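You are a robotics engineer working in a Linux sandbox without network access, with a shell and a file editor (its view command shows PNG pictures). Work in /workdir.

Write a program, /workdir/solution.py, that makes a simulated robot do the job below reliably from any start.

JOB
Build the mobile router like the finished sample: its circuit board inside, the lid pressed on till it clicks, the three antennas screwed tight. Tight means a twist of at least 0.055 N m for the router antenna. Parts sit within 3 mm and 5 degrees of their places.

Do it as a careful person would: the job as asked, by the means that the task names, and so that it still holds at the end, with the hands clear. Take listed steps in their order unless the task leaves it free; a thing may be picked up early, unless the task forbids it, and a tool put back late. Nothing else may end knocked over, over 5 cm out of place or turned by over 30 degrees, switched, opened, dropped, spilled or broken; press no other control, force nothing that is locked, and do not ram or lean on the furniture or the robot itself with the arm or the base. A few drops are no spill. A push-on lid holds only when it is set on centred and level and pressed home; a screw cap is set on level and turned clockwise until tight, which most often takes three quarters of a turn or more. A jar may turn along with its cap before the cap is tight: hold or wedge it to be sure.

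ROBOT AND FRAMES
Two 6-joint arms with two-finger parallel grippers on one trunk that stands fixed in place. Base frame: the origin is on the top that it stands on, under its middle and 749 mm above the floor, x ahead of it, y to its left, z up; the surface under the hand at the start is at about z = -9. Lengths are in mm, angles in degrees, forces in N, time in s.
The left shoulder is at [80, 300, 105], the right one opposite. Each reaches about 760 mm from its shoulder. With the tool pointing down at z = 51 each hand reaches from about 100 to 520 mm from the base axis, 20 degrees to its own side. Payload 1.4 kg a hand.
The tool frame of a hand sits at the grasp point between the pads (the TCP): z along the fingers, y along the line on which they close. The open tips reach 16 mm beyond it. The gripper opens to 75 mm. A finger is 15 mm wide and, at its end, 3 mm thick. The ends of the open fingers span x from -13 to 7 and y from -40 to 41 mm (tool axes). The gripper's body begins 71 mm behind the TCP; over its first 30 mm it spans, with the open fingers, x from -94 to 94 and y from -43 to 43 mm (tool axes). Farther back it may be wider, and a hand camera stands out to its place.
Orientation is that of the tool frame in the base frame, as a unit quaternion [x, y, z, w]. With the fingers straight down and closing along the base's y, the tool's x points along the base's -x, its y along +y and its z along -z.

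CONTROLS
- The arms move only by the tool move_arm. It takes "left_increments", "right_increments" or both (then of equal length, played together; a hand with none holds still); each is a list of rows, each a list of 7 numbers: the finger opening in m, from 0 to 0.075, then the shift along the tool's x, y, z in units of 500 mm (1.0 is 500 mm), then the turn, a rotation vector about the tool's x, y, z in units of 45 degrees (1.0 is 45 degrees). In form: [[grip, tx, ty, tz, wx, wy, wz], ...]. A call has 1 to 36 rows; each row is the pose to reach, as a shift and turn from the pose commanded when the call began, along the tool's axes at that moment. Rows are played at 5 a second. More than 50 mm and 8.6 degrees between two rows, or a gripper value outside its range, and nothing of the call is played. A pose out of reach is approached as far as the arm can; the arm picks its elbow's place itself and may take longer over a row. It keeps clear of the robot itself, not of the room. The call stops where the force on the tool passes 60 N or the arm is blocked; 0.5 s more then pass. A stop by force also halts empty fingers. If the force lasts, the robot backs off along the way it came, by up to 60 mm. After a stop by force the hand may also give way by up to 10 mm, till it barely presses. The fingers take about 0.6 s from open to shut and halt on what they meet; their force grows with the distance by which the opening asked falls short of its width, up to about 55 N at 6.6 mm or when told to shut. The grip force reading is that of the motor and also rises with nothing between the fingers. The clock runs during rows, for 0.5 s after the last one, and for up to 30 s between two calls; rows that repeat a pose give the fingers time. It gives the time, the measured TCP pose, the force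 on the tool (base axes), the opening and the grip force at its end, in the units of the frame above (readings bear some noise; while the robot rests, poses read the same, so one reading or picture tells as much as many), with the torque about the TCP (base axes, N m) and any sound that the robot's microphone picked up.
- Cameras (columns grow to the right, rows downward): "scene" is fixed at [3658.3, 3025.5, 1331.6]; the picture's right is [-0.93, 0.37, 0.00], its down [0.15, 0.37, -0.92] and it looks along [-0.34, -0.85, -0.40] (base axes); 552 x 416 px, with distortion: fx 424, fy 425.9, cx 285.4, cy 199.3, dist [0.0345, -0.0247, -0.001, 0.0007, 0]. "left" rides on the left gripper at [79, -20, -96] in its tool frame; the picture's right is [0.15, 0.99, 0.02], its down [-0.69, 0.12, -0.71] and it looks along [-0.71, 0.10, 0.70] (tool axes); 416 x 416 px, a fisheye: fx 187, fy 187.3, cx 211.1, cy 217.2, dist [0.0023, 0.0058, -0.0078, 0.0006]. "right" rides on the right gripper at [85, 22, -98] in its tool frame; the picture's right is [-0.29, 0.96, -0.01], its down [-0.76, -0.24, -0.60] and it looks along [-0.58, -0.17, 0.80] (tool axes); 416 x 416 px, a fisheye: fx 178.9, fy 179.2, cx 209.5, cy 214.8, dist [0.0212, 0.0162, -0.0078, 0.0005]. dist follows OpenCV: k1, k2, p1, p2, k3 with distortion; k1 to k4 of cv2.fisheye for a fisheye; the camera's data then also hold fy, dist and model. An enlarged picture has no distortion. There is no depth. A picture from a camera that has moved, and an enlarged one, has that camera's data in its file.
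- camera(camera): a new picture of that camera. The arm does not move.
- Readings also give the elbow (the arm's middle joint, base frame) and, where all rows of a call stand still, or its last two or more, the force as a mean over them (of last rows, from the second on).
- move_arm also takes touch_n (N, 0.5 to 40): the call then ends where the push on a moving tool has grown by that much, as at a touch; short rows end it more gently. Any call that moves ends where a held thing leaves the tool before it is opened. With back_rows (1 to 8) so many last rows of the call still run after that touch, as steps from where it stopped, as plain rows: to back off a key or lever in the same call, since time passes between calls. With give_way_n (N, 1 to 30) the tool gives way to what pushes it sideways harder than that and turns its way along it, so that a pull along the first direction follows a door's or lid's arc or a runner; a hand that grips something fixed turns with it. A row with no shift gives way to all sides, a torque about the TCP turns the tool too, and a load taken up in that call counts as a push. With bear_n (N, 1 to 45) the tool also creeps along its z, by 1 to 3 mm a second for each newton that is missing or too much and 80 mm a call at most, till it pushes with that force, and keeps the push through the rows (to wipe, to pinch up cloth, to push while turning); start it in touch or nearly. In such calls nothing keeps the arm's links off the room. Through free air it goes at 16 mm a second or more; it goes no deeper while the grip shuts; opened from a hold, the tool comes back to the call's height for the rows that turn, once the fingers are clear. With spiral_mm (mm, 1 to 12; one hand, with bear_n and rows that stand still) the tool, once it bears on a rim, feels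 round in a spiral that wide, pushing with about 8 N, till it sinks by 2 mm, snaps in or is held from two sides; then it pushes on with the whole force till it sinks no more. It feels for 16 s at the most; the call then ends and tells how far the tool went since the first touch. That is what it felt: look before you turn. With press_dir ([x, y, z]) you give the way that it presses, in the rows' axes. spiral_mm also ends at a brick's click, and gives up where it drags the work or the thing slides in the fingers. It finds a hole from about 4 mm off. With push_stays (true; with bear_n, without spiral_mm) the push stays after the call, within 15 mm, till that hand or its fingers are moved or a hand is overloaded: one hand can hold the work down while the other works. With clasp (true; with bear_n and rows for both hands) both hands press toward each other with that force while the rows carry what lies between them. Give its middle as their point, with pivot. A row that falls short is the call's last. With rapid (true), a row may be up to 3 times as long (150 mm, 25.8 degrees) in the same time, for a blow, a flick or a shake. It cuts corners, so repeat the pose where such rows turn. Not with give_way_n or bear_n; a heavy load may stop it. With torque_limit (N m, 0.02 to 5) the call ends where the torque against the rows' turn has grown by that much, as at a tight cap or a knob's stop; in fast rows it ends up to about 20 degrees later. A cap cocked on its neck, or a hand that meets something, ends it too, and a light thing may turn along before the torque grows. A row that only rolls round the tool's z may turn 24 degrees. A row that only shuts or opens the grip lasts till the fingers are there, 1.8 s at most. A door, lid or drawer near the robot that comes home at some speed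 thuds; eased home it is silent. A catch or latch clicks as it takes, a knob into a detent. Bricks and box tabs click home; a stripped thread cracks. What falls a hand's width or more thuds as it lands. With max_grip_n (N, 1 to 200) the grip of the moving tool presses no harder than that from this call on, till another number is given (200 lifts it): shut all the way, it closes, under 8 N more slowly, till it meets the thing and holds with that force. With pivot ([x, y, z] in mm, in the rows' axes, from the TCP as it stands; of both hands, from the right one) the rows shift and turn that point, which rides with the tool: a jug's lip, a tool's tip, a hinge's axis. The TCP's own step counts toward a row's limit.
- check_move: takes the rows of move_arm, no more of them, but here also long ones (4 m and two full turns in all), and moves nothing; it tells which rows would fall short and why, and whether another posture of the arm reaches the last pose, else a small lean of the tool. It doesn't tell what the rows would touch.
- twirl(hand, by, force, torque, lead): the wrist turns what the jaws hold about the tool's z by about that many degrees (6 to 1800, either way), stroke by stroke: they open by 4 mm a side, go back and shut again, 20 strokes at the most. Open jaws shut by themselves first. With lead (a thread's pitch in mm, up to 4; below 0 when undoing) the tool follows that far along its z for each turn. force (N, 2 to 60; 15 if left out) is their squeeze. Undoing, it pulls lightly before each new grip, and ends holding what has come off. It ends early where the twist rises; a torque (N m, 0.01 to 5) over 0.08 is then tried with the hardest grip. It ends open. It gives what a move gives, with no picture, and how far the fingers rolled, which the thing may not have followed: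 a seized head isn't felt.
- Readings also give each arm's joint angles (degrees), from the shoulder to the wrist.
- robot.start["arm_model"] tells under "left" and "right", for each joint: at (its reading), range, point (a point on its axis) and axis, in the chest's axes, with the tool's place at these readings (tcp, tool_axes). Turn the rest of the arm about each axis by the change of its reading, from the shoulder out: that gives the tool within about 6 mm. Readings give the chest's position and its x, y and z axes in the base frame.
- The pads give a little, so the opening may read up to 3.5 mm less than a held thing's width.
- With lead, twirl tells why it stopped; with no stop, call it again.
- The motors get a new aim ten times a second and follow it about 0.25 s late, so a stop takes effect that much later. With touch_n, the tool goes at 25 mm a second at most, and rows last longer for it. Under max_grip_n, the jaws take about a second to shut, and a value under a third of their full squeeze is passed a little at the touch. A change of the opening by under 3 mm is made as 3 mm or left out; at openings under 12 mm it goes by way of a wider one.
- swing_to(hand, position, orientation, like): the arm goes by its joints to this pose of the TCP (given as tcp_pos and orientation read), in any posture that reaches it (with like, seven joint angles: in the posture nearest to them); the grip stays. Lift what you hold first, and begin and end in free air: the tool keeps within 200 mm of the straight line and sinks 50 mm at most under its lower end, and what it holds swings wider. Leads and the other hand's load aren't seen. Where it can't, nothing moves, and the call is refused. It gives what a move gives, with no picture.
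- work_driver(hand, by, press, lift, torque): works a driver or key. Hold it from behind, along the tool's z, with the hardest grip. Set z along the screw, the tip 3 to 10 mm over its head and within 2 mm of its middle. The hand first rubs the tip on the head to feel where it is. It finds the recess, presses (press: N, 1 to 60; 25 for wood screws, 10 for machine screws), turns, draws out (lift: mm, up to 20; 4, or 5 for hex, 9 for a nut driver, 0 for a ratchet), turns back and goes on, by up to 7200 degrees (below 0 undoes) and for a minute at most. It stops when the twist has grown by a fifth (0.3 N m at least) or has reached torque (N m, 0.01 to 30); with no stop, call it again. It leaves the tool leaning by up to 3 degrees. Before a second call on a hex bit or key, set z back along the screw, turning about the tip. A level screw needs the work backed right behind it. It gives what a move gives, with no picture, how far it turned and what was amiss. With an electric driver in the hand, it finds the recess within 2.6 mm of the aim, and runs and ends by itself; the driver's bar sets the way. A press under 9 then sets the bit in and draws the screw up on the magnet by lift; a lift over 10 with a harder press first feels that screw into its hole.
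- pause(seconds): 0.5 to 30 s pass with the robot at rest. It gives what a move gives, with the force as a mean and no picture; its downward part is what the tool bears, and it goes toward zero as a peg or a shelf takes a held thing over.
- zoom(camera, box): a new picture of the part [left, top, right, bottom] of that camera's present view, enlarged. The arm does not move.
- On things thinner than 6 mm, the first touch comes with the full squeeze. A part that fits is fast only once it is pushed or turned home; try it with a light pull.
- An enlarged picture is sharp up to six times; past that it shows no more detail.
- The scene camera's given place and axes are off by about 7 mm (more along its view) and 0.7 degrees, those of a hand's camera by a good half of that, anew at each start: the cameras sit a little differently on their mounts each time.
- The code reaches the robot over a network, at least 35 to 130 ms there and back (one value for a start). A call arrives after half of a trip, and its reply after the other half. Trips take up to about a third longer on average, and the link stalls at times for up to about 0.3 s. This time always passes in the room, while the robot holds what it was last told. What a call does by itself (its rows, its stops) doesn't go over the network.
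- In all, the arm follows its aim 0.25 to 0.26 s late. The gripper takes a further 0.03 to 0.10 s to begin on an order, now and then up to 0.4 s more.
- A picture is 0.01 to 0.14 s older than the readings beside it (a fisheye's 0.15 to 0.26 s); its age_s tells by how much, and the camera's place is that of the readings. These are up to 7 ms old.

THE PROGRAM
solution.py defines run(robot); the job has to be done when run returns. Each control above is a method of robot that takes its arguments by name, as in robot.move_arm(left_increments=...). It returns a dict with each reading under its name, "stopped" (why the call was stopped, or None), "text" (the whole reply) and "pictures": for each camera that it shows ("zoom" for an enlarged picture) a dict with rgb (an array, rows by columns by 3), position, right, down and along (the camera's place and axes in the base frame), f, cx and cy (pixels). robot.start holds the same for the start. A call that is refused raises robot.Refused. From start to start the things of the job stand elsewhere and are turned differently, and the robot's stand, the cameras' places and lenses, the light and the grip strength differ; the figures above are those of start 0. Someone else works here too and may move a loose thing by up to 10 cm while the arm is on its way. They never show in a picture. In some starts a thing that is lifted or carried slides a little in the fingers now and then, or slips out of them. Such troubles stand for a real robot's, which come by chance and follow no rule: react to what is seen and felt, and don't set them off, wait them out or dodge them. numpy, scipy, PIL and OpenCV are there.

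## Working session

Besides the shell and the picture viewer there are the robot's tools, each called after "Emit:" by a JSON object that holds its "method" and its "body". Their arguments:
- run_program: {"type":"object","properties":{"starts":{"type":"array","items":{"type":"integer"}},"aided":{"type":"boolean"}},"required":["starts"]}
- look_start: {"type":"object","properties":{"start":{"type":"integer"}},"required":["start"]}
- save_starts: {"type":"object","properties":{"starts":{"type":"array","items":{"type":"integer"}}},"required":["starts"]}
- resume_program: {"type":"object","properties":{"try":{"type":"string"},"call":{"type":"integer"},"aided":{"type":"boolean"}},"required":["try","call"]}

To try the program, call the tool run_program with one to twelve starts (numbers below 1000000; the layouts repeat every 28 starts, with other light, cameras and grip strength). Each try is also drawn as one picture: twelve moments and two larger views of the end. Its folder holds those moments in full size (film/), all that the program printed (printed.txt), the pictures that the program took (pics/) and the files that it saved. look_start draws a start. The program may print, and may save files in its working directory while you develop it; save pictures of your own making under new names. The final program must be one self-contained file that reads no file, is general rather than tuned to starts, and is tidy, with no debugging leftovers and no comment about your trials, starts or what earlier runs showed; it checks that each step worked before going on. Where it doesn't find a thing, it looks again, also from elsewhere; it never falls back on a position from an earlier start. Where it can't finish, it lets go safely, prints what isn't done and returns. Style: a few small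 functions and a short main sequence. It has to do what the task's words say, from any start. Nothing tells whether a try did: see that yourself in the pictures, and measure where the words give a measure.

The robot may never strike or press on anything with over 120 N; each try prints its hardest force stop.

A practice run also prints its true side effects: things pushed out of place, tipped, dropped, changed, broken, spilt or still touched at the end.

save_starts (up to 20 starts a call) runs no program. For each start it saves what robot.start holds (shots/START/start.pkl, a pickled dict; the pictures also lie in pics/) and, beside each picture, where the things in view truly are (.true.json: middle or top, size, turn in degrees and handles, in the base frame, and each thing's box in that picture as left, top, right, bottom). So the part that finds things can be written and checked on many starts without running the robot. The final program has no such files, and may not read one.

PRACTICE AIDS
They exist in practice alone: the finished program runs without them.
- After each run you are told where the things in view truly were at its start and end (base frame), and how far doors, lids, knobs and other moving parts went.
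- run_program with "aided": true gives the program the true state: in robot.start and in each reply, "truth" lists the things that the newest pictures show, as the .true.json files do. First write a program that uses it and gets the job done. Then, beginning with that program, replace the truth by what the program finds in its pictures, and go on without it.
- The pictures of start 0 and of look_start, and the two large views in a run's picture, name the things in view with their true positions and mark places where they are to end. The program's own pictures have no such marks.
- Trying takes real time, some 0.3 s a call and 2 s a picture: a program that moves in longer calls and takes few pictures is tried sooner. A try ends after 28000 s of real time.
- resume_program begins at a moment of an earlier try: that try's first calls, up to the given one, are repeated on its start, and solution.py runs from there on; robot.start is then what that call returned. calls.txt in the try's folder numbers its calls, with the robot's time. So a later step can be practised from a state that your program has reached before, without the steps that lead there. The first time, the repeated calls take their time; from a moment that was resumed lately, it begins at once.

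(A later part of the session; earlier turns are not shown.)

```bash
cd /workdir && ls && wc -l src/*.py dev/*.py && cat src/10_geometry.py src/20_shapes.py
```

```text
dev
pics
runs
shots
solution.py
src
start0
tools
v
   127 src/10_geometry.py
   103 src/20_shapes.py
   136 src/30_fitting.py
    57 src/40_belief.py
   150 src/50_arm.py
   138 src/60_bench.py
   118 src/70_moving.py
   148 src/80_handling.py
    52 src/90_job.py
    16 dev/an7.py
    15 dev/an8.py
    84 dev/base0.py
     8 dev/cal1.py
    43 dev/cal2.py
    32 dev/cal3.py
    28 dev/cal4.py
    15 dev/det1.py
     8 dev/det2.py
    26 dev/e1.py
    53 dev/e10.py
    29 dev/e11.py
    17 dev/e12.py
    17 dev/e2.py
    25 dev/e3.py
    34 dev/e4.py
    38 dev/e5.py
    53 dev/e6.py
    26 dev/e7.py
    24 dev/e8.py
    12 dev/e9.py
    31 dev/fing.py
    35 dev/fing2.py
    20 dev/fit1.py
    30 dev/fit2.py
    76 dev/log.py
    12 dev/models0.py
    13 dev/mos.py
    15 dev/off.py
     8 dev/t.py
    94 dev/vis0.py
  1966 total
"""Builds the mobile router: board into the shell, lid pressed on, three antennas screwed tight.

Parts are found by fitting outline models to the hand cameras' pictures. The same fits calibrate
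the arms, whose readings are off by several degrees. Lengths are in mm, angles in degrees.
"""
import functools
import itertools
from collections import namedtuple

import cv2
import numpy as np
from numpy.linalg import inv, norm, solve
from scipy.linalg import block_diag
from scipy.spatial import ConvexHull
from scipy.spatial.transform import Rotation


class Trouble(Exception):
    """A step did not work."""


# ---------------------------------------------------------------- poses (4 x 4 matrices)

def pose(rotation=np.eye(3), position=(0, 0, 0)):
    matrix = np.eye(4)
    matrix[:3, :3], matrix[:3, 3] = rotation, position
    return matrix


def shift(x=0., y=0., z=0.):
    return pose(position=(x, y, z))


def turn(axis, angle):
    i, j = {"x": (1, 2), "y": (2, 0), "z": (0, 1)}[axis]
    matrix, cos, sin = np.eye(4), np.cos(np.radians(angle)), np.sin(np.radians(angle))
    matrix[i, i], matrix[i, j], matrix[j, i], matrix[j, j] = cos, -sin, sin, cos
    return matrix


def from_twist(vector):
    return pose(cv2.Rodrigues(np.radians(np.array(vector[3:], float)))[0], vector[:3])


def twist(matrix):
    """Shift and rotation vector of a pose."""
    return np.r_[matrix[:3, 3], Rotation.from_matrix(matrix[:3, :3]).as_rotvec(degrees=True)]


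def apply(matrix, points):
    return np.asarray(points, float) @ matrix[:3, :3].T + matrix[:3, 3]


def unit(vectors):
    return vectors / (norm(vectors, axis=-1, keepdims=True) + 1e-12)


def heading(vector):
    return np.degrees(np.arctan2(vector[1], vector[0]))


def tilt(matrix):
    return np.degrees(np.arccos(np.clip(matrix[2, 2], -1, 1)))


def flat(x, y, z, yaw):
    return shift(x, y, z) @ turn("z", yaw)


def rigid(matrix):
    """A pose without the scale that it may carry."""
    return pose(unit(matrix[:3, :3]), matrix[:3, 3])


def derivative(function, x, indices=None):
    """Numerical Jacobian; columns other than indices stay zero."""
    base, steps = function(x), np.eye(len(x)) * 1e-3
    columns = np.zeros((len(base), len(x)))
    for i in range(len(x)) if indices is None else indices:
        columns[:, i] = (function(x + steps[i]) - base) / 1e-3
    return columns


DOWN = turn("y", 180)


# ---------------------------------------------------------------- arm kinematics
# Joints: swing, shoulder, elbow, wrist pitch, wrist lean, roll.

SHOULDER = {"left": np.array([60., 300, 105]), "right": np.array([60., -300, 105])}
JOINT_MIN = np.array([-140, -80, 22, -85, -85, -114])
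JOINT_MAX = np.array([140, 110, 165, 86, 85, 114])
FRICTION = np.array([.54, 1.02, .94, .65, .68, .6])  # how far a moving joint trails its command
BIAS = np.array([0, -.16, -.12, -.07, 0, 0])
BACKLASH = np.array([.18, .07, .03, .08, .1, .06])
STIFFNESS = np.array([1.45, 1.45, 1.45, .17, .17, .17])  # N m a degree
ROW_UNITS = np.array([500, 500, 500, 45, 45, 45])


def forward(side, q):
    chain = pose(position=SHOULDER[side]) @ turn("z", q[0]) @ shift(20) @ turn("y", q[1])
    chain = chain @ shift(z=264) @ turn("y", q[2]) @ shift(-60, 0, 245) @ turn("y", q[3])
    return chain @ shift(z=74) @ turn("x", q[4]) @ turn("z", q[5]) @ shift(44, 0, 166.2)


def inverse(side, tool):
    wrist = apply(tool, [-44, 0, -166.2]) - SHOULDER[side]
    swing = heading(wrist)
    r = DOWN @ turn("z", -swing) @ tool
    pitch, roll = 180 + heading((r[2, 2], r[0, 2])), heading((r[1, 1], r[1, 0]))
    out, _, up = apply(turn("z", -swing), wrist) - apply(turn("y", pitch), [0, 0, 74]) - [20, 0, 0]
    span, upper, fore = np.hypot(out, up), 264, np.hypot(60, 245)
    cosines = [(span**2 + upper**2 - fore**2) / (2 * upper * span),
               (span**2 - upper**2 - fore**2) / (2 * upper * fore)]
    rise, bend = np.degrees(np.arccos(np.clip(cosines, -1, 1)))
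    shoulder, elbow = heading((up, out)) - rise, bend + heading((245, 60))
    return np.array([swing, shoulder, elbow, pitch - shoulder - elbow, -np.degrees(np.arcsin(r[1, 2])), roll])


def gravity_load(side, q):
    """Rough torque (N m) that the arm's own weight puts on each joint."""
    upper, fore, wrist = np.radians(np.cumsum(q[1:4]))
    hand = apply(turn("z", -q[0]) @ shift(*-SHOULDER[side]) @ forward(side, q), [-30, 0, -120])
    elbow, forearm = 264 * np.sin(upper), 245 * np.sin(fore) - 60 * np.cos(fore)
    beyond = 1.2 * (hand[0] - 20 - elbow - forearm)
    moments = [0, beyond + 2.2 * forearm + 3.4 * elbow, beyond + 2.2 * forearm, beyond, -1.2 * hand[1] * np.cos(wrist), 0]
    return 9.81e-3 * np.array(moments)


# ---------------------------------------------------------------- outline models

class Shape:
    """Points on a solid's edges, and its convex pieces, which hide what lies behind them."""

    def __init__(self, edges=(), hulls=()):
        self.edges = np.reshape(edges, (-1, 5, 3))  # point, direction, two face normals, colour key
        self.hulls = list(hulls)

    def __add__(self, other):
        return Shape(np.r_[self.edges, other.edges], self.hulls + other.hulls)

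    def moved(self, matrix):
        edges = self.edges.copy()
        edges[:, 0], edges[:, 1:4] = apply(matrix, edges[:, 0]), unit(edges[:, 1:4] @ matrix[:3, :3].T)
        hulls = [planes @ inv(matrix) for planes in self.hulls]
        return Shape(edges, [planes / norm(planes[:, :3], axis=1, keepdims=True) for planes in hulls])


def joined(shapes):
    return sum(shapes, Shape())


def rectangle(x, y, length, width, z):
    return np.array([[x + a * length / 2, y + b * width / 2, z] for a, b in ((-1, -1), (1, -1), (1, 1), (-1, 1))])


def loft(rings, key, hole=False, solid=True, gap=3.):
    """The solid (or the hole) between stacked polygons, with an edge point every gap mm."""
    rings = np.array(rings, float)
    following = np.roll(rings, -1, 1)
    sides = unit(np.cross(following[:-1] - rings[:-1], rings[1:] - rings[:-1])) * (-1 if hole else 1)
    top = np.broadcast_to([0., 0, 1], rings[:1].shape)
    faces = np.r_[-top, sides, top]
    segments = [(rings[i, j], following[i, j], faces[i, j], faces[i + 1, j]) for i, j in np.ndindex(rings.shape[:2])]
    segments += [(rings[i, j], rings[i + 1, j], sides[i, j - 1], sides[i, j]) for i, j in np.ndindex(sides.shape[:2])
                 if rings[i + 1, j, 2] - rings[i, j, 2] > gap]
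    edges = []
    for a, b, first, second in segments:
        count = max(1, int(norm(b - a) / gap))
        edges += [(a + (b - a) * (k + .5) / count, unit(b - a), first, second, key) for k in range(count)]
    if hole or not solid:
        return Shape(edges)
    return Shape(edges, [np.unique(ConvexHull(rings.reshape(-1, 3)).equations.round(4), axis=0)])


def box(x, y, length, width, low, high, key, **options):
    return loft([rectangle(x, y, length, width, z) for z in (low, high)], key, **options)


def mark(x, y, length, width, z, key, **options):
    return box(x, y, length, width, z, z + .01, key, solid=False, **options)


def rod(x, y, profile, key, corners=16, **options):
    angles = np.arange(corners) * 2 * np.pi / corners
    rings = [np.c_[x + radius * np.cos(angles), y + radius * np.sin(angles), [z] * corners] for radius, z in profile]
    return loft(rings, key, **options)


# Colour keys: weights on log RGB that come out higher inside an edge than outside it.
LIGHT, GREEN, GREY = np.array([.2, .35, .45]), np.array([-1., 1, 0]), np.array([-1, .3, .7])
BRASS, WOOD, BLACK = np.array([.8, .5, -1]), np.array([.3, .4, .3]), np.array([-1.2, 0, .7])

STUDS = [(-42, 14), (0, 14), (42, 14)]
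SOCKETS = [(-45, 0), (0, 0), (45, 0)]
SHELL = joined([box(0, 0, 124, 58, 0, 10, GREY, solid=False), mark(0, 0, 118, 52, 10, -LIGHT)])
PINS = joined(rod(x, y, [(3, 4), (3, 36.5), (2, 38.5)], BRASS) for x, y in STUDS)
BOARD = joined([box(0, 0, 112, 46, 0, 1.8, GREEN), box(0, -8, 28, 22, 1.8, 17, .5 * LIGHT - .7 * GREEN),
                box(-39, -8, 22, 20, 1.8, 5.5, -GREEN)]
               + [rod(x, y, [(4, 0), (4, 1.8)], GREEN, 12, hole=True) for x, y in STUDS]
               + [box(x, y, 9, 7, 1.8, 3.3, (.2, -1, 0)) for x in (28.6, 43.6) for y in (-2.5, -14.5)])
LID = joined([box(0, 0, 124, 58, 0, 18, LIGHT)]
             + [rod(x, y, [(4, 16), (4, 18)], LIGHT, 12, hole=True) for x, y in STUDS]
             + [mark(15 + 5 * i, -12, 2, 18, 18, -LIGHT, gap=6) for i in range(8)]
             + [mark(x, -18, 4, 4, 18, (-1, .3, 0), gap=2) for x in (-50, -41, -32)])
HOLDER = box(0, 0, 130, 40, 0, 24, WOOD)
ANTENNA = rod(0, 0, [(7, 0), (7, 10)], BRASS, 24) + rod(0, 0, [(7, 10), (7, 71), (5.3, 81.5)], BLACK, 24)


def finger(sign):
    sections = (-40, 7, -53, 2.5, 19.6), (-11.5, 7, -28.8, .75, 7.7), (0, 6.8, -18.5, 0, 5.7), (16, 6.9, -4, -.1, 2.9)
    shape = loft([rectangle((front + back) / 2, sign * (inner + outer) / 2, front - back, outer - inner, z)
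                  for z, front, back, inner, outer in sections], (-1, 0, .9), gap=1.5)
    return Shape(shape.edges[shape.edges[:, 0, 2] > -39.9], shape.hulls)


FINGERS = {sign: finger(sign) for sign in (-1, 1)}


def fingers(opening):
    return joined(shape.moved(shift(y=sign * opening / 2)) for sign, shape in FINGERS.items())


def antennas(places, z):
    return joined(ANTENNA.moved(shift(x, y, z)) for x, y in places)


PALM = box(-55, 0, 80, 120, -140, -62, LIGHT)
BOARD_SEAT, LID_SEAT, ANTENNA_SEAT, SOCKET_SEAT, STUD_TOP = 5.5, 10, 28, 4, 38.5
SAMPLE = LID.moved(shift(z=LID_SEAT)) + antennas(STUDS, ANTENNA_SEAT)
```

```bash
cd /workdir && cat src/30_fitting.py src/40_belief.py
```

```text
# ---------------------------------------------------------------- fitting outlines to pictures

Fit = namedtuple("Fit", "pose score points covariance")


def project(picture, points):
    """Pixels of points given in the camera's frame."""
    focal, centre = np.array([picture["f"], picture.get("fy", picture["f"])]), (picture["cx"], picture["cy"])
    if picture.get("model") != "fisheye":
        return centre + focal * points[..., :2] / points[..., 2:].clip(1)
    radius = norm(points[..., :2], axis=-1, keepdims=True) + 1e-9
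    angle = np.arctan2(radius, points[..., 2:]).clip(0, 1.4)
    return centre + focal * points[..., :2] / radius * angle * np.polyval([*picture["dist"][::-1], 1], angle**2)


def in_frame(picture, pixels):
    if picture.get("model") == "fisheye":
        return norm(pixels - 207.5, axis=-1) < 200
    return (abs(pixels - 207.5) < 203).all(-1)


def sample(image, pixels):
    pixels = pixels.astype("f4")
    return cv2.remap(image, pixels[..., 0], pixels[..., 1], cv2.INTER_LINEAR, borderMode=cv2.BORDER_REPLICATE)


def hidden(points, eye, hulls):
    result = np.zeros(len(points), bool)
    for planes in hulls:
        rate = (eye - points) @ planes[:, :3].T + 1e-9
        crossing = -(points @ planes[:, :3].T + planes[:, 3] + .25) / rate
        result |= np.where(rate < 0, crossing, 0).max(1).clip(0) < np.where(rate > 0, crossing, 1).min(1)
    return result


class Outline:
    """What one picture should show of a shape at a given pose in the camera's frame."""

    def __init__(self, picture, shape, at, blockers=()):
        self.picture, self.at = picture, at
        eye, edges = inv(at)[:3, 3], shape.edges
        facing = np.einsum("nij,nj->ni", edges[:, 2:4], eye - edges[:, 0])
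        edges = edges[facing.prod(1) < 0]
        points = apply(at, edges[:, 0])
        covered = hidden(edges[:, 0], eye, shape.hulls) | hidden(points, np.zeros(3), blockers)
        self.edges = edges[in_frame(picture, project(picture, points)) & ~covered]
        self.share = len(self.edges) / max(len(edges), 1)
        self.pixels = project(picture, apply(at, self.edges[:, 0]))
        self.along = unit(self.flow(self.edges[:, 1]))
        self.outward = self.along[:, ::-1] * [1, -1]
        self.outward *= np.sign((self.flow(self.edges[:, 2] + self.edges[:, 3]) * self.outward).sum(1))[:, None]
        motions = [*np.eye(3), *(np.cross(np.radians(axis), self.edges[:, 0]) for axis in np.eye(3))]
        self.jacobian = np.stack([(self.flow(motion) * self.outward).sum(1) for motion in motions], 1)

    def flow(self, motion):
        return (project(self.picture, apply(self.at, self.edges[:, 0] + .01 * motion)) - self.pixels) * 100

    def profiles(self, reach):
        """Keyed contrast and plain sharpness across each edge point, out to reach pixels either way."""
        line = self.pixels[:, None] + np.arange(-reach - 2, reach + 3)[:, None] * self.outward[:, None]
        colour = np.mean([sample(self.picture["soft"], line + k * self.along[:, None]) for k in (-1, 0, 1)], 0)
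        keyed = (np.log(colour + 12) * self.edges[:, None, 4]).sum(2)
        return keyed[:, :-4] - keyed[:, 4:], norm(colour[:, 1:-3] - colour[:, 3:-1], axis=2)

    def offsets(self, reach):
        """How far out the picture has each edge point, and how clear it is (0 to 1)."""
        contrast, sharpness = self.profiles(reach + 1)
        before, here, after = sharpness[:, :-2], sharpness[:, 1:-1], sharpness[:, 2:]
        contrast = np.where((here >= before) & (here > after), contrast[:, 1:-1], 0).clip(0)
        steps = np.arange(-reach, reach + 1)
        best = np.arange(len(here)), ((contrast * here)**.33 * np.exp(-.5 * (steps / reach)**2)).argmax(1)
        fraction = (before - after)[best] / ((before - 2 * here + after)[best] - 1e-9)
        return steps[best[1]] + fraction.clip(-1, 1) / 2, ((contrast[best] - .04) / .1).clip(0, 1)


def sweep(picture, shape, at, spans, blockers=()):
    """The best pose on a grid that spans so much either way in each of the six freedoms."""
    outline = Outline(picture, shape, at, blockers)
    if len(outline.edges) < 12:
        return at
    axes = [np.linspace(-span, span, 2 * int(span / step) + 1) if span >= step else [0]
            for span, step in zip(spans, (1.5, 1.5, 4, 3, 3, 2))]
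    grid = np.stack(np.meshgrid(*axes), -1).reshape(-1, 6)
    moves = grid @ outline.jacobian[::2].T
    reach = int(abs(moves).max()) + 2
    width = 2 * int(abs(outline.jacobian[:, :2]).mean() * 1.5) + 3
    contrast = outline.profiles(reach)[0][::2].clip(0, .25)
    contrast = cv2.blur(cv2.dilate(contrast, np.ones((1, width))), (width, 1))
    scores = contrast[np.arange(len(contrast)), (moves + reach + .5).astype(int)].sum(1)
    return at @ from_twist(grid[scores.argmax()])


def fit(picture, shape, at, doubt, blockers=(), reaches=(10, 8, 6, 4, 3, 2, 2)):
    """Draws a shape onto the picture's edges; doubt is how far off it may be in each freedom."""
    start, prior = at, np.diag(1 / np.square(doubt))
    for reach in reaches:
        outline = Outline(picture, shape, at, blockers)
        if len(outline.edges) < 12:
            return Fit(start, 0., 0, inv(prior))
        (offsets, clarity), jacobian, step = outline.offsets(reach), outline.jacobian, np.zeros(6)
        pull = prior @ twist(inv(at) @ start)
        for spread in reach * np.array([.44, .44, .22, .22, .22, .22]):
            weight = clarity / (1 + ((offsets - jacobian @ step) / spread)**2)**2 / (8 * spread**2)
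            information = jacobian.T @ (jacobian * weight[:, None]) + prior
            step = solve(information, jacobian.T @ (weight * offsets) + pull)
        at = at @ from_twist(step)
    matched = clarity * (abs(offsets - jacobian @ step) < 1.2)
    return Fit(at, matched.mean(), matched.sum(), inv(information))


def rectangles(picture, camera, face, count=3):
    """The likeliest places (x, y, yaw) of a level rectangle: face is its length, width, height and key."""
    (length, width, height, key), cell = face, 3.
    x, y = np.mgrid[-60:690:cell, -570:570:cell]
    pixels = project(picture, apply(inv(camera), np.stack([x, y, np.full(x.shape, height)], -1)))
    keyed = cv2.GaussianBlur(np.log(sample(picture["soft"], pixels) + 12) @ np.float32(key), (0, 0), 1.1)
    slope = np.stack(np.gradient(keyed), -1) * in_frame(picture, pixels)[..., None]
    yaws, scores = np.arange(0, 180, 7.5), []
    for yaw in yaws:
        sides = []
        for quarter, (out, along) in enumerate([(length, width), (width, length)] * 2):
            axes = turn("z", yaw + 90 * quarter)[:2, :2].astype("f4")
            edge = (slope @ -axes[:, 0]).clip(-.02, .08)
            probes = [axes @ (out / 2, along * share) / cell for share in np.linspace(-.42, .42, int(along / 12))]
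            sides.append(sum(np.roll(edge, -probe.round().astype(int), (0, 1)) for probe in probes) / len(probes))
        scores.append(np.mean(sides, 0) + .5 * np.min(sides, 0))
    best = np.max(scores, 0) * (np.hypot(x - camera[0, 3], y - camera[1, 3]) < 400) * (x > 20)
    places = []
    for _ in range(count):
        peak = np.unravel_index(best.argmax(), best.shape)
        if best[peak] > .03:
            places.append((x[peak], y[peak], yaws[np.argmax([score[peak] for score in scores])]))
        best[np.hypot(x - x[peak], y - y[peak]) < 35] = 0
    return places


# ---------------------------------------------------------------- what is known, and how well

class Belief:
    """A Kalman filter over the arms' errors, the parts' places and size, and the table's height."""

    def __init__(self):
        self.x, self.covariance = np.zeros(0), np.zeros((0, 0))
        self.scale, self.table = self.add([1, -4.5], [.04, 4])

    def add(self, means, doubts):
        self.x = np.r_[self.x, means]
        self.covariance = block_diag(self.covariance, np.diag(np.square(doubts)))
        return np.arange(len(self.x) - len(means), len(self.x))

    def loosen(self, indices, doubts):
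        self.covariance[indices, indices] += np.square(doubts)

    def forget(self, indices, means, doubts):
        self.x[indices] = means
        self.covariance[indices] = self.covariance[:, indices] = 0
        self.loosen(indices, doubts)

    def fade(self, indices, share, doubt):
        """Keeps only a share of what was known about errors that wander within doubt."""
        self.x[indices] *= share
        self.covariance[indices] *= share
        self.covariance[:, indices] *= share
        self.loosen(indices, doubt * np.sqrt(1 - share**2))

    def doubt(self, predict):
        """How far off a predicted pose may be in each of its freedoms."""
        back = inv(predict(self.x))
        jacobian = derivative(lambda x: twist(back @ predict(x)), self.x)
        return np.sqrt(np.diag(jacobian @ self.covariance @ jacobian.T))

    def update(self, predict, found, limit=40):
        """Takes in a fitted pose, unless it is too great a surprise."""
        back, x = inv(found.pose), self.x
        depth = np.r_[.004 * back[:3, 3], 0, 0, 0]
        noise = found.covariance / 2 + np.outer(depth, depth) + np.diag(np.square([.1, .1, .15, .2, .2, .12]))
        for _ in range(3):
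            jacobian = derivative(lambda state: twist(back @ predict(state)), x)
            surprise = jacobian @ (x - self.x) - twist(back @ predict(x))
            weight = inv(jacobian @ self.covariance @ jacobian.T + noise)
            gain = self.covariance @ jacobian.T @ weight
            x = self.x + gain @ surprise
        if surprise @ weight @ surprise > limit:
            return False
        kept = np.eye(len(x)) - gain @ jacobian
        self.x, self.covariance = x, kept @ self.covariance @ kept.T + gain @ noise @ gain.T
        return True

    def sized(self, x=None):
        """The matrix that takes a part's model to its real size."""
        return pose(np.eye(3) * (self.x if x is None else x)[self.scale])
```

```bash
cd /workdir && cat src/50_arm.py src/60_bench.py
```

```text
# ---------------------------------------------------------------- one arm

class Arm:
    """Moves a hand to true poses, making up for the joints' offsets, sag, backlash and friction."""

    def __init__(self, robot, side, belief):
        self.robot, self.side, self.belief = robot, side, belief
        self.offsets = belief.add([0] * 6, [2.2] * 6)
        self.sag = belief.add([0, .13, .15, 1, 1, 0], [0, .15, .15, .4, .4, 0])
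        self.jitter = belief.add([0] * 6, [.12] * 6)
        self.footing = belief.add([0, 0, 0, 0, -.8, 0], [2, 2, 2, .3, .4, 0])
        self.bracket = belief.add([0] * 6, [3, 3, 3, .35, .35, .35])
        self.lens = robot.start["pictures"][side]
        axes = Rotation.from_matrix(np.transpose([self.lens[key] for key in ("right", "down", "along")]))
        self.aim = self.motors_in(robot.start)
        self.mount = inv(forward(side, self.aim)) @ pose(axes.as_matrix(), self.lens["position"])
        self.grip, self.heard = 75., ""
        self.load = self.hold = None  # what the fingers hold, and its place in the tool frame
        self.read(robot.start)

    def motors_in(self, reply):
        rotation = Rotation.from_quat(reply[self.side + "_orientation"]).as_matrix()
        return inverse(self.side, pose(rotation, reply[self.side + "_tcp_pos"]))

    def read(self, reply):
        motors = self.motors_in(reply)
        self.belief.fade(self.jitter, .9 * np.exp(-norm(motors - self.motors) / 30), .12)
        self.reply, self.motors, self.width = reply, motors, reply[self.side + "_width"]
        self.q = motors - BACKLASH * ((self.aim - motors) / (.7 * FRICTION)).clip(-1, 1)
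        self.weight = gravity_load(self.side, self.q)
        self.heard += reply["text"]

    def base(self, x):
        return shift(*SHOULDER[self.side]) @ from_twist(x[self.footing]) @ shift(*-SHOULDER[self.side])

    def tool(self, x=None):
        x = self.belief.x if x is None else x
        return self.base(x) @ forward(self.side, self.q + x[self.offsets] + x[self.jitter] + x[self.sag] * self.weight)

    def eye(self, x=None):
        """The camera's pose in the tool frame."""
        return self.mount @ from_twist((self.belief.x if x is None else x)[self.bracket])

    def error_at(self, q):
        x = self.belief.x
        return x[self.offsets] + x[self.jitter] + x[self.sag] * gravity_load(self.side, q)

    def joints_for(self, tool):
        q = inverse(self.side, inv(self.base(self.belief.x)) @ tool)
        return q - self.error_at(q - self.belief.x[self.offsets])

    def tool_at(self, q):
        return self.base(self.belief.x) @ forward(self.side, q + self.error_at(q))

    def slack(self, tool):
        """Degrees that the tightest joint has left at this pose; below zero it is out of reach."""
        q = self.joints_for(tool)
        return np.minimum(q - JOINT_MIN, JOINT_MAX - q).min()

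    def between(self, start, end, step=1.):
        """Joint angles on the way to end, no farther apart than so many of the longest rows."""
        move = twist(inv(forward(self.side, start)) @ forward(self.side, end))
        size = max(norm(move[:3]) / 40, norm(move[3:]) / 7, abs(end - start).max() / 6.5)
        return list(np.linspace(start, end, int(size / step) + 2)[1:])

    def play(self, aims, **options):
        """Commands these joint angles in turn."""
        aims = [aim for start, end in zip([self.aim, *aims], aims) for aim in self.between(start, end)]
        for first in range(0, len(aims), 20):
            back, part = inv(forward(self.side, self.aim)), aims[first:first + 20]
            rows = [[self.grip / 1000, *(twist(back @ forward(self.side, aim)) / ROW_UNITS).tolist()] for aim in part]
            reply = self.robot.move_arm(**{self.side + "_increments": rows}, **options)
            self.aim = np.array(part[-1])
            self.read(reply)
            if reply["stopped"] or "out of reach" in reply["text"]:
                self.regain()
                raise Trouble(f"the {self.side} arm stopped short: {reply['stopped'] or 'out of reach'}")

    def regain(self):
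        """Makes the present pose the commanded one, after a call that left the command unknown."""
        here = forward(self.side, self.motors)
        self.aim = self.motors
        self.read(self.robot.swing_to(hand=self.side, position=here[:3, 3].tolist(),
                                      orientation=Rotation.from_matrix(here[:3, :3]).as_quat().tolist()))

    def follow(self, path, speed=.8, rest=3):
        """Goes through these joint angles, leading each moving joint by its friction."""
        aims = []
        for start, end in zip([self.q, *path], path):
            lead = BIAS + FRICTION * ((end - start) / .15).clip(-1, 1)
            aims += [q + lead for q in self.between(start, end, speed)]
        self.play(aims + aims[-1:] * rest)

    def glide(self, goal, speed=.5):
        """Goes to a pose in a straight line."""
        start = self.tool()
        move = twist(inv(start) @ goal)
        shares = np.linspace(0, 1, int(max(norm(move[:3]) / 10, norm(move[3:]) / 5)) + 2)[1:]
        path = [self.joints_for(start @ from_twist(move * share)) for share in shares]
        self.follow(np.clip(path, JOINT_MIN, JOINT_MAX), speed, rest=2)

    def nudge(self, goal, point):
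        """One small step that brings a point of the tool nearer to where it would be at the goal."""
        def miss(q):
            reached, wanted = self.tool_at(q) @ point, goal @ point
            return np.r_[(reached - wanted)[:3, 3], twist(reached @ inv(wanted))[3:]] / [.15, .15, 1.2, .8, .8, .2]
        jacobian = derivative(miss, self.q)
        step = -solve(jacobian.T @ jacobian + np.diag([30, 8, 30, 1, 1, 1]), jacobian.T @ miss(self.q))
        jacobian *= abs(step) > [.15, .2, .2, .05, .05, .12]
        step = -solve(jacobian.T @ jacobian + np.diag([10, 4, 10, 1, 1, 1]), jacobian.T @ miss(self.q))
        way = np.sign(step)
        lead = np.clip((self.aim - BIAS - self.q) * way, FRICTION - .15, FRICTION + .6)
        self.play([self.q + BIAS + .85 * step + way * lead] * 2)

    def dip(self, depth):
        """Lowers the hand by the shoulder alone, which hardly strays sideways."""
        reach = norm(self.tool()[:2, 3] - SHOULDER[self.side][:2]) - 20
        rest = self.q + BIAS
        angles = np.linspace(0, np.degrees(depth / reach), int(depth / 1.5) + 2)
        self.play([rest, *(rest + np.eye(6)[1] * (FRICTION[1] + angle) for angle in angles)])

    def bearing(self, q, newtons, point):
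        """The command that makes a point of the tool bear straight down with this force."""
        lever = np.degrees(derivative(lambda angles: (forward(self.side, angles) @ point)[2:3, 3], q)[0])
        return q + BIAS - newtons * lever / 1000 / STIFFNESS

    def ramp(self, aim, rows):
        self.play([*np.linspace(self.aim, aim, rows + 1)[1:], aim])

    def relax(self):
        self.ramp(self.q + BIAS, 1)

    def set_grip(self, opening, force=200):
        self.grip = float(opening)
        self.play([self.aim] * 2, max_grip_n=force)

    def picture(self, points=None, margin=0):
        """The whole fisheye view, or an enlarged one of these points of the camera's frame."""
        if points is None:
            picture = self.robot.camera(camera=self.side)["pictures"][self.side]
        else:
            pixels = project(self.lens, points).clip(20, 396)
            low, high = pixels.min(0) - margin, pixels.max(0) + margin
            half = np.clip((high - low).max() / 2, 32, 140)
            middle = ((low + high) / 2).clip(half, 416 - half)
            corners = [int(value) for value in (*(middle - half), *(middle + half))]
            picture = self.robot.zoom(camera=self.side, box=corners)["pictures"]["zoom"]
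        return dict(picture, soft=cv2.GaussianBlur(picture["rgb"].astype("f4"), (0, 0), .7))


# ---------------------------------------------------------------- finding and measuring things

class Thing:
    """Something on the table. Its face (length, width, height, colour key) is what a search looks for."""

    def __init__(self, belief, name, shape, face, plinth=0):
        self.belief, self.name, self.shape, self.face = belief, name, shape, face
        *self.state, self.plinth = belief.add([0, 0, 0, plinth], [0, 0, 0, plinth / 4])
        self.found = False

    def place(self, x=None):
        """The matrix that takes its model to where it is, at its real size."""
        x = self.belief.x if x is None else x
        ahead, left, yaw = x[self.state]
        return flat(ahead, left, x[self.belief.table] + x[self.plinth], yaw) @ self.belief.sized(x)

    def bulk(self):
        length, width, height, key = self.face
        return self.shape + box(0, 0, length, width, 0, min(height, 10), key, gap=999)

    def assume(self, place, doubt):
        self.belief.forget(self.state, [*place[:2, 3], heading(place[:, 0])], [doubt, doubt, doubt])


def mirrored(arm, q):
    """Joint angles given for the right arm, for either arm."""
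    return np.array(q, float) * ([-1, 1, 1, 1, -1, -1] if arm.side == "left" else 1)


class Bench:
    """The two arms and the things before them."""

    def __init__(self, robot):
        self.belief = belief = Belief()
        self.arms = [Arm(robot, side, belief) for side in ("left", "right")]
        self.sample = Thing(belief, "sample", SAMPLE, (124, 58, 48, LIGHT), plinth=25)
        self.router = Thing(belief, "shell", SHELL + PINS, (124, 58, 8, GREY))
        self.board = Thing(belief, "board", BOARD, (112, 46, 2, GREEN))
        self.lid = Thing(belief, "lid", LID, (124, 58, 14, LIGHT))
        self.holder = Thing(belief, "holder", HOLDER + antennas(SOCKETS, SOCKET_SEAT), (130, 40, 20, WOOD))
        self.things = [self.sample, self.board, self.lid, self.holder, self.router]

    def camera(self, arm, x=None):
        """The matrix from a camera's frame, in the models' units, to the base frame."""
        return arm.tool(x) @ arm.eye(x) @ self.belief.sized(x)

    def blockers(self, arm, thing):
        """What may hide a thing from this arm's camera."""
        shapes = [(fingers(arm.width) + PALM).moved(arm.tool())]
        shapes += [other.shape.moved(other.place()) for other in self.things if other.found and other is not thing]
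        if arm.load and arm.load is not thing:
            shapes.append(arm.load.shape.moved(arm.tool() @ arm.hold @ self.belief.sized()))
        return joined(shapes).moved(inv(self.camera(arm))).hulls

    def calibrate_camera(self, arm):
        """Finds how the camera sits on the hand, from its view of the fingers."""
        for opening in (20, 75):
            arm.set_grip(opening)
            shape, at = fingers(arm.width), inv(arm.eye())
            picture = arm.picture(apply(at, shape.edges[shape.edges[:, 0, 2] > -25, 0]), 10)
            found = max((fit(picture, Shape(shape.edges), at @ shift(x, y), [3, 3, 3, .4, .4, .4])
                         for x in (-4, 0, 4) for y in (-5, -2.5, 0, 2.5, 5)), key=lambda result: result.points)
            if found.score > .4:
                self.belief.update(lambda x: inv(arm.eye(x)), found)

    def in_sight(self, arm, thing):
        at = inv(self.camera(arm)) @ thing.place()
        central = unit(at[:3, 3])[2] > .72 and norm(at[:3, 3]) < 480
        return central and Outline(arm.lens, thing.shape, at, self.blockers(arm, thing)).share > .8

    def look(self, arm, thing, at=None, widely=False):
        """Measures a thing in an enlarged picture; False if it isn't where it was believed to be."""
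        def predict(x):
            return inv(self.camera(arm, x)) @ thing.place(x)
        doubt = self.belief.doubt(predict) if at is None else np.array([1.3, 1.3, 2, 1, 1, 1])
        doubt += widely * np.array([8, 8, 0, 0, 0, 4])
        at = predict(self.belief.x) if at is None else at
        spans = np.minimum(2.5 * doubt + [2, 2, 0, 0, 0, 0], [30, 30, 12, 0, 0, 10])
        picture = arm.picture(apply(at, thing.shape.edges[:, 0]), 4 + 180 * spans.max() / norm(at[:3, 3]))
        blockers = self.blockers(arm, thing)
        start = sweep(picture, thing.shape, at, spans, blockers)
        found = fit(picture, thing.shape, start, 3 * doubt + [2, 2, 1, .5, .5, 1], blockers)
        if found.score < .55 or found.points < 25:
            return False
        self.belief.loosen(thing.state, .1)
        if self.belief.update(predict, found):
            return True
        self.belief.loosen(thing.state, 15)
        return self.belief.update(predict, found)

    def measure(self, arm, shape, place, spans, thing):
        """Fits a shape, which belongs to thing, in all six freedoms; gives its place and the fit's score."""
        camera, blockers = self.camera(arm), self.blockers(arm, thing)
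        at = inv(camera) @ place
        picture = arm.picture(apply(at, shape.edges[:, 0]), 12)
        found = fit(picture, shape, at, np.add(spans, .5), blockers)
        if found.score < .8:
            swept = fit(picture, shape, sweep(picture, shape, at, spans, blockers), np.add(spans, .5), blockers)
            found = max(found, swept, key=lambda result: result.score)
        return camera @ found.pose, found.score

    def spot(self, arm, picture, thing):
        """Seeks a thing all over a fisheye picture, and checks the likely places in enlarged ones."""
        camera, table, blockers = self.camera(arm), self.belief.x[self.belief.table], self.blockers(arm, thing)
        length, width, height, key = thing.face
        fits = []
        for x, y, yaw in rectangles(picture, camera, (length, width, table + height, key)):
            for flip in (0, 180):
                thing.assume(flat(x, y, 0, yaw + flip), 50)
                start = sweep(picture, thing.shape, inv(camera) @ thing.place(), (7.5, 7.5, 0, 0, 0, 4), blockers)
                fits.append(fit(picture, thing.shape, start, (8, 8, 12, 2, 2, 5), blockers, (5, 4, 3, 2, 2)))
        for found in sorted(fits, key=lambda result: -result.score)[:2]:
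            thing.assume(camera @ found.pose, 50)
            taken = any(other.found and norm((other.place() - thing.place())[:2, 3]) < 45 for other in self.things)
            if found.score > .45 and unit(found.pose[:3, 3])[2] > .6 and not taken:
                thing.found = not (thing is self.lid and has_antennas(picture, found.pose, blockers))
                thing.found = thing.found and self.look(arm, thing, found.pose)
            if thing.found:
                return

    def scan(self, arm):
        """Looks for all that is missing from where the arm is, and measures what else is in sight."""
        picture = arm.picture() if not all(thing.found for thing in self.things) else None
        for thing in self.things:
            if not thing.found:
                self.spot(arm, picture, thing)
            elif self.in_sight(arm, thing):
                self.look(arm, thing)


def has_antennas(picture, lid, blockers):
    outline = Outline(picture, antennas(STUDS, ANTENNA_SEAT - LID_SEAT), lid, blockers)
    if len(outline.edges) < 12:
        return False
    offsets, clarity = outline.offsets(3)
    return np.mean(clarity * (abs(offsets) < 1.5)) > .4
```

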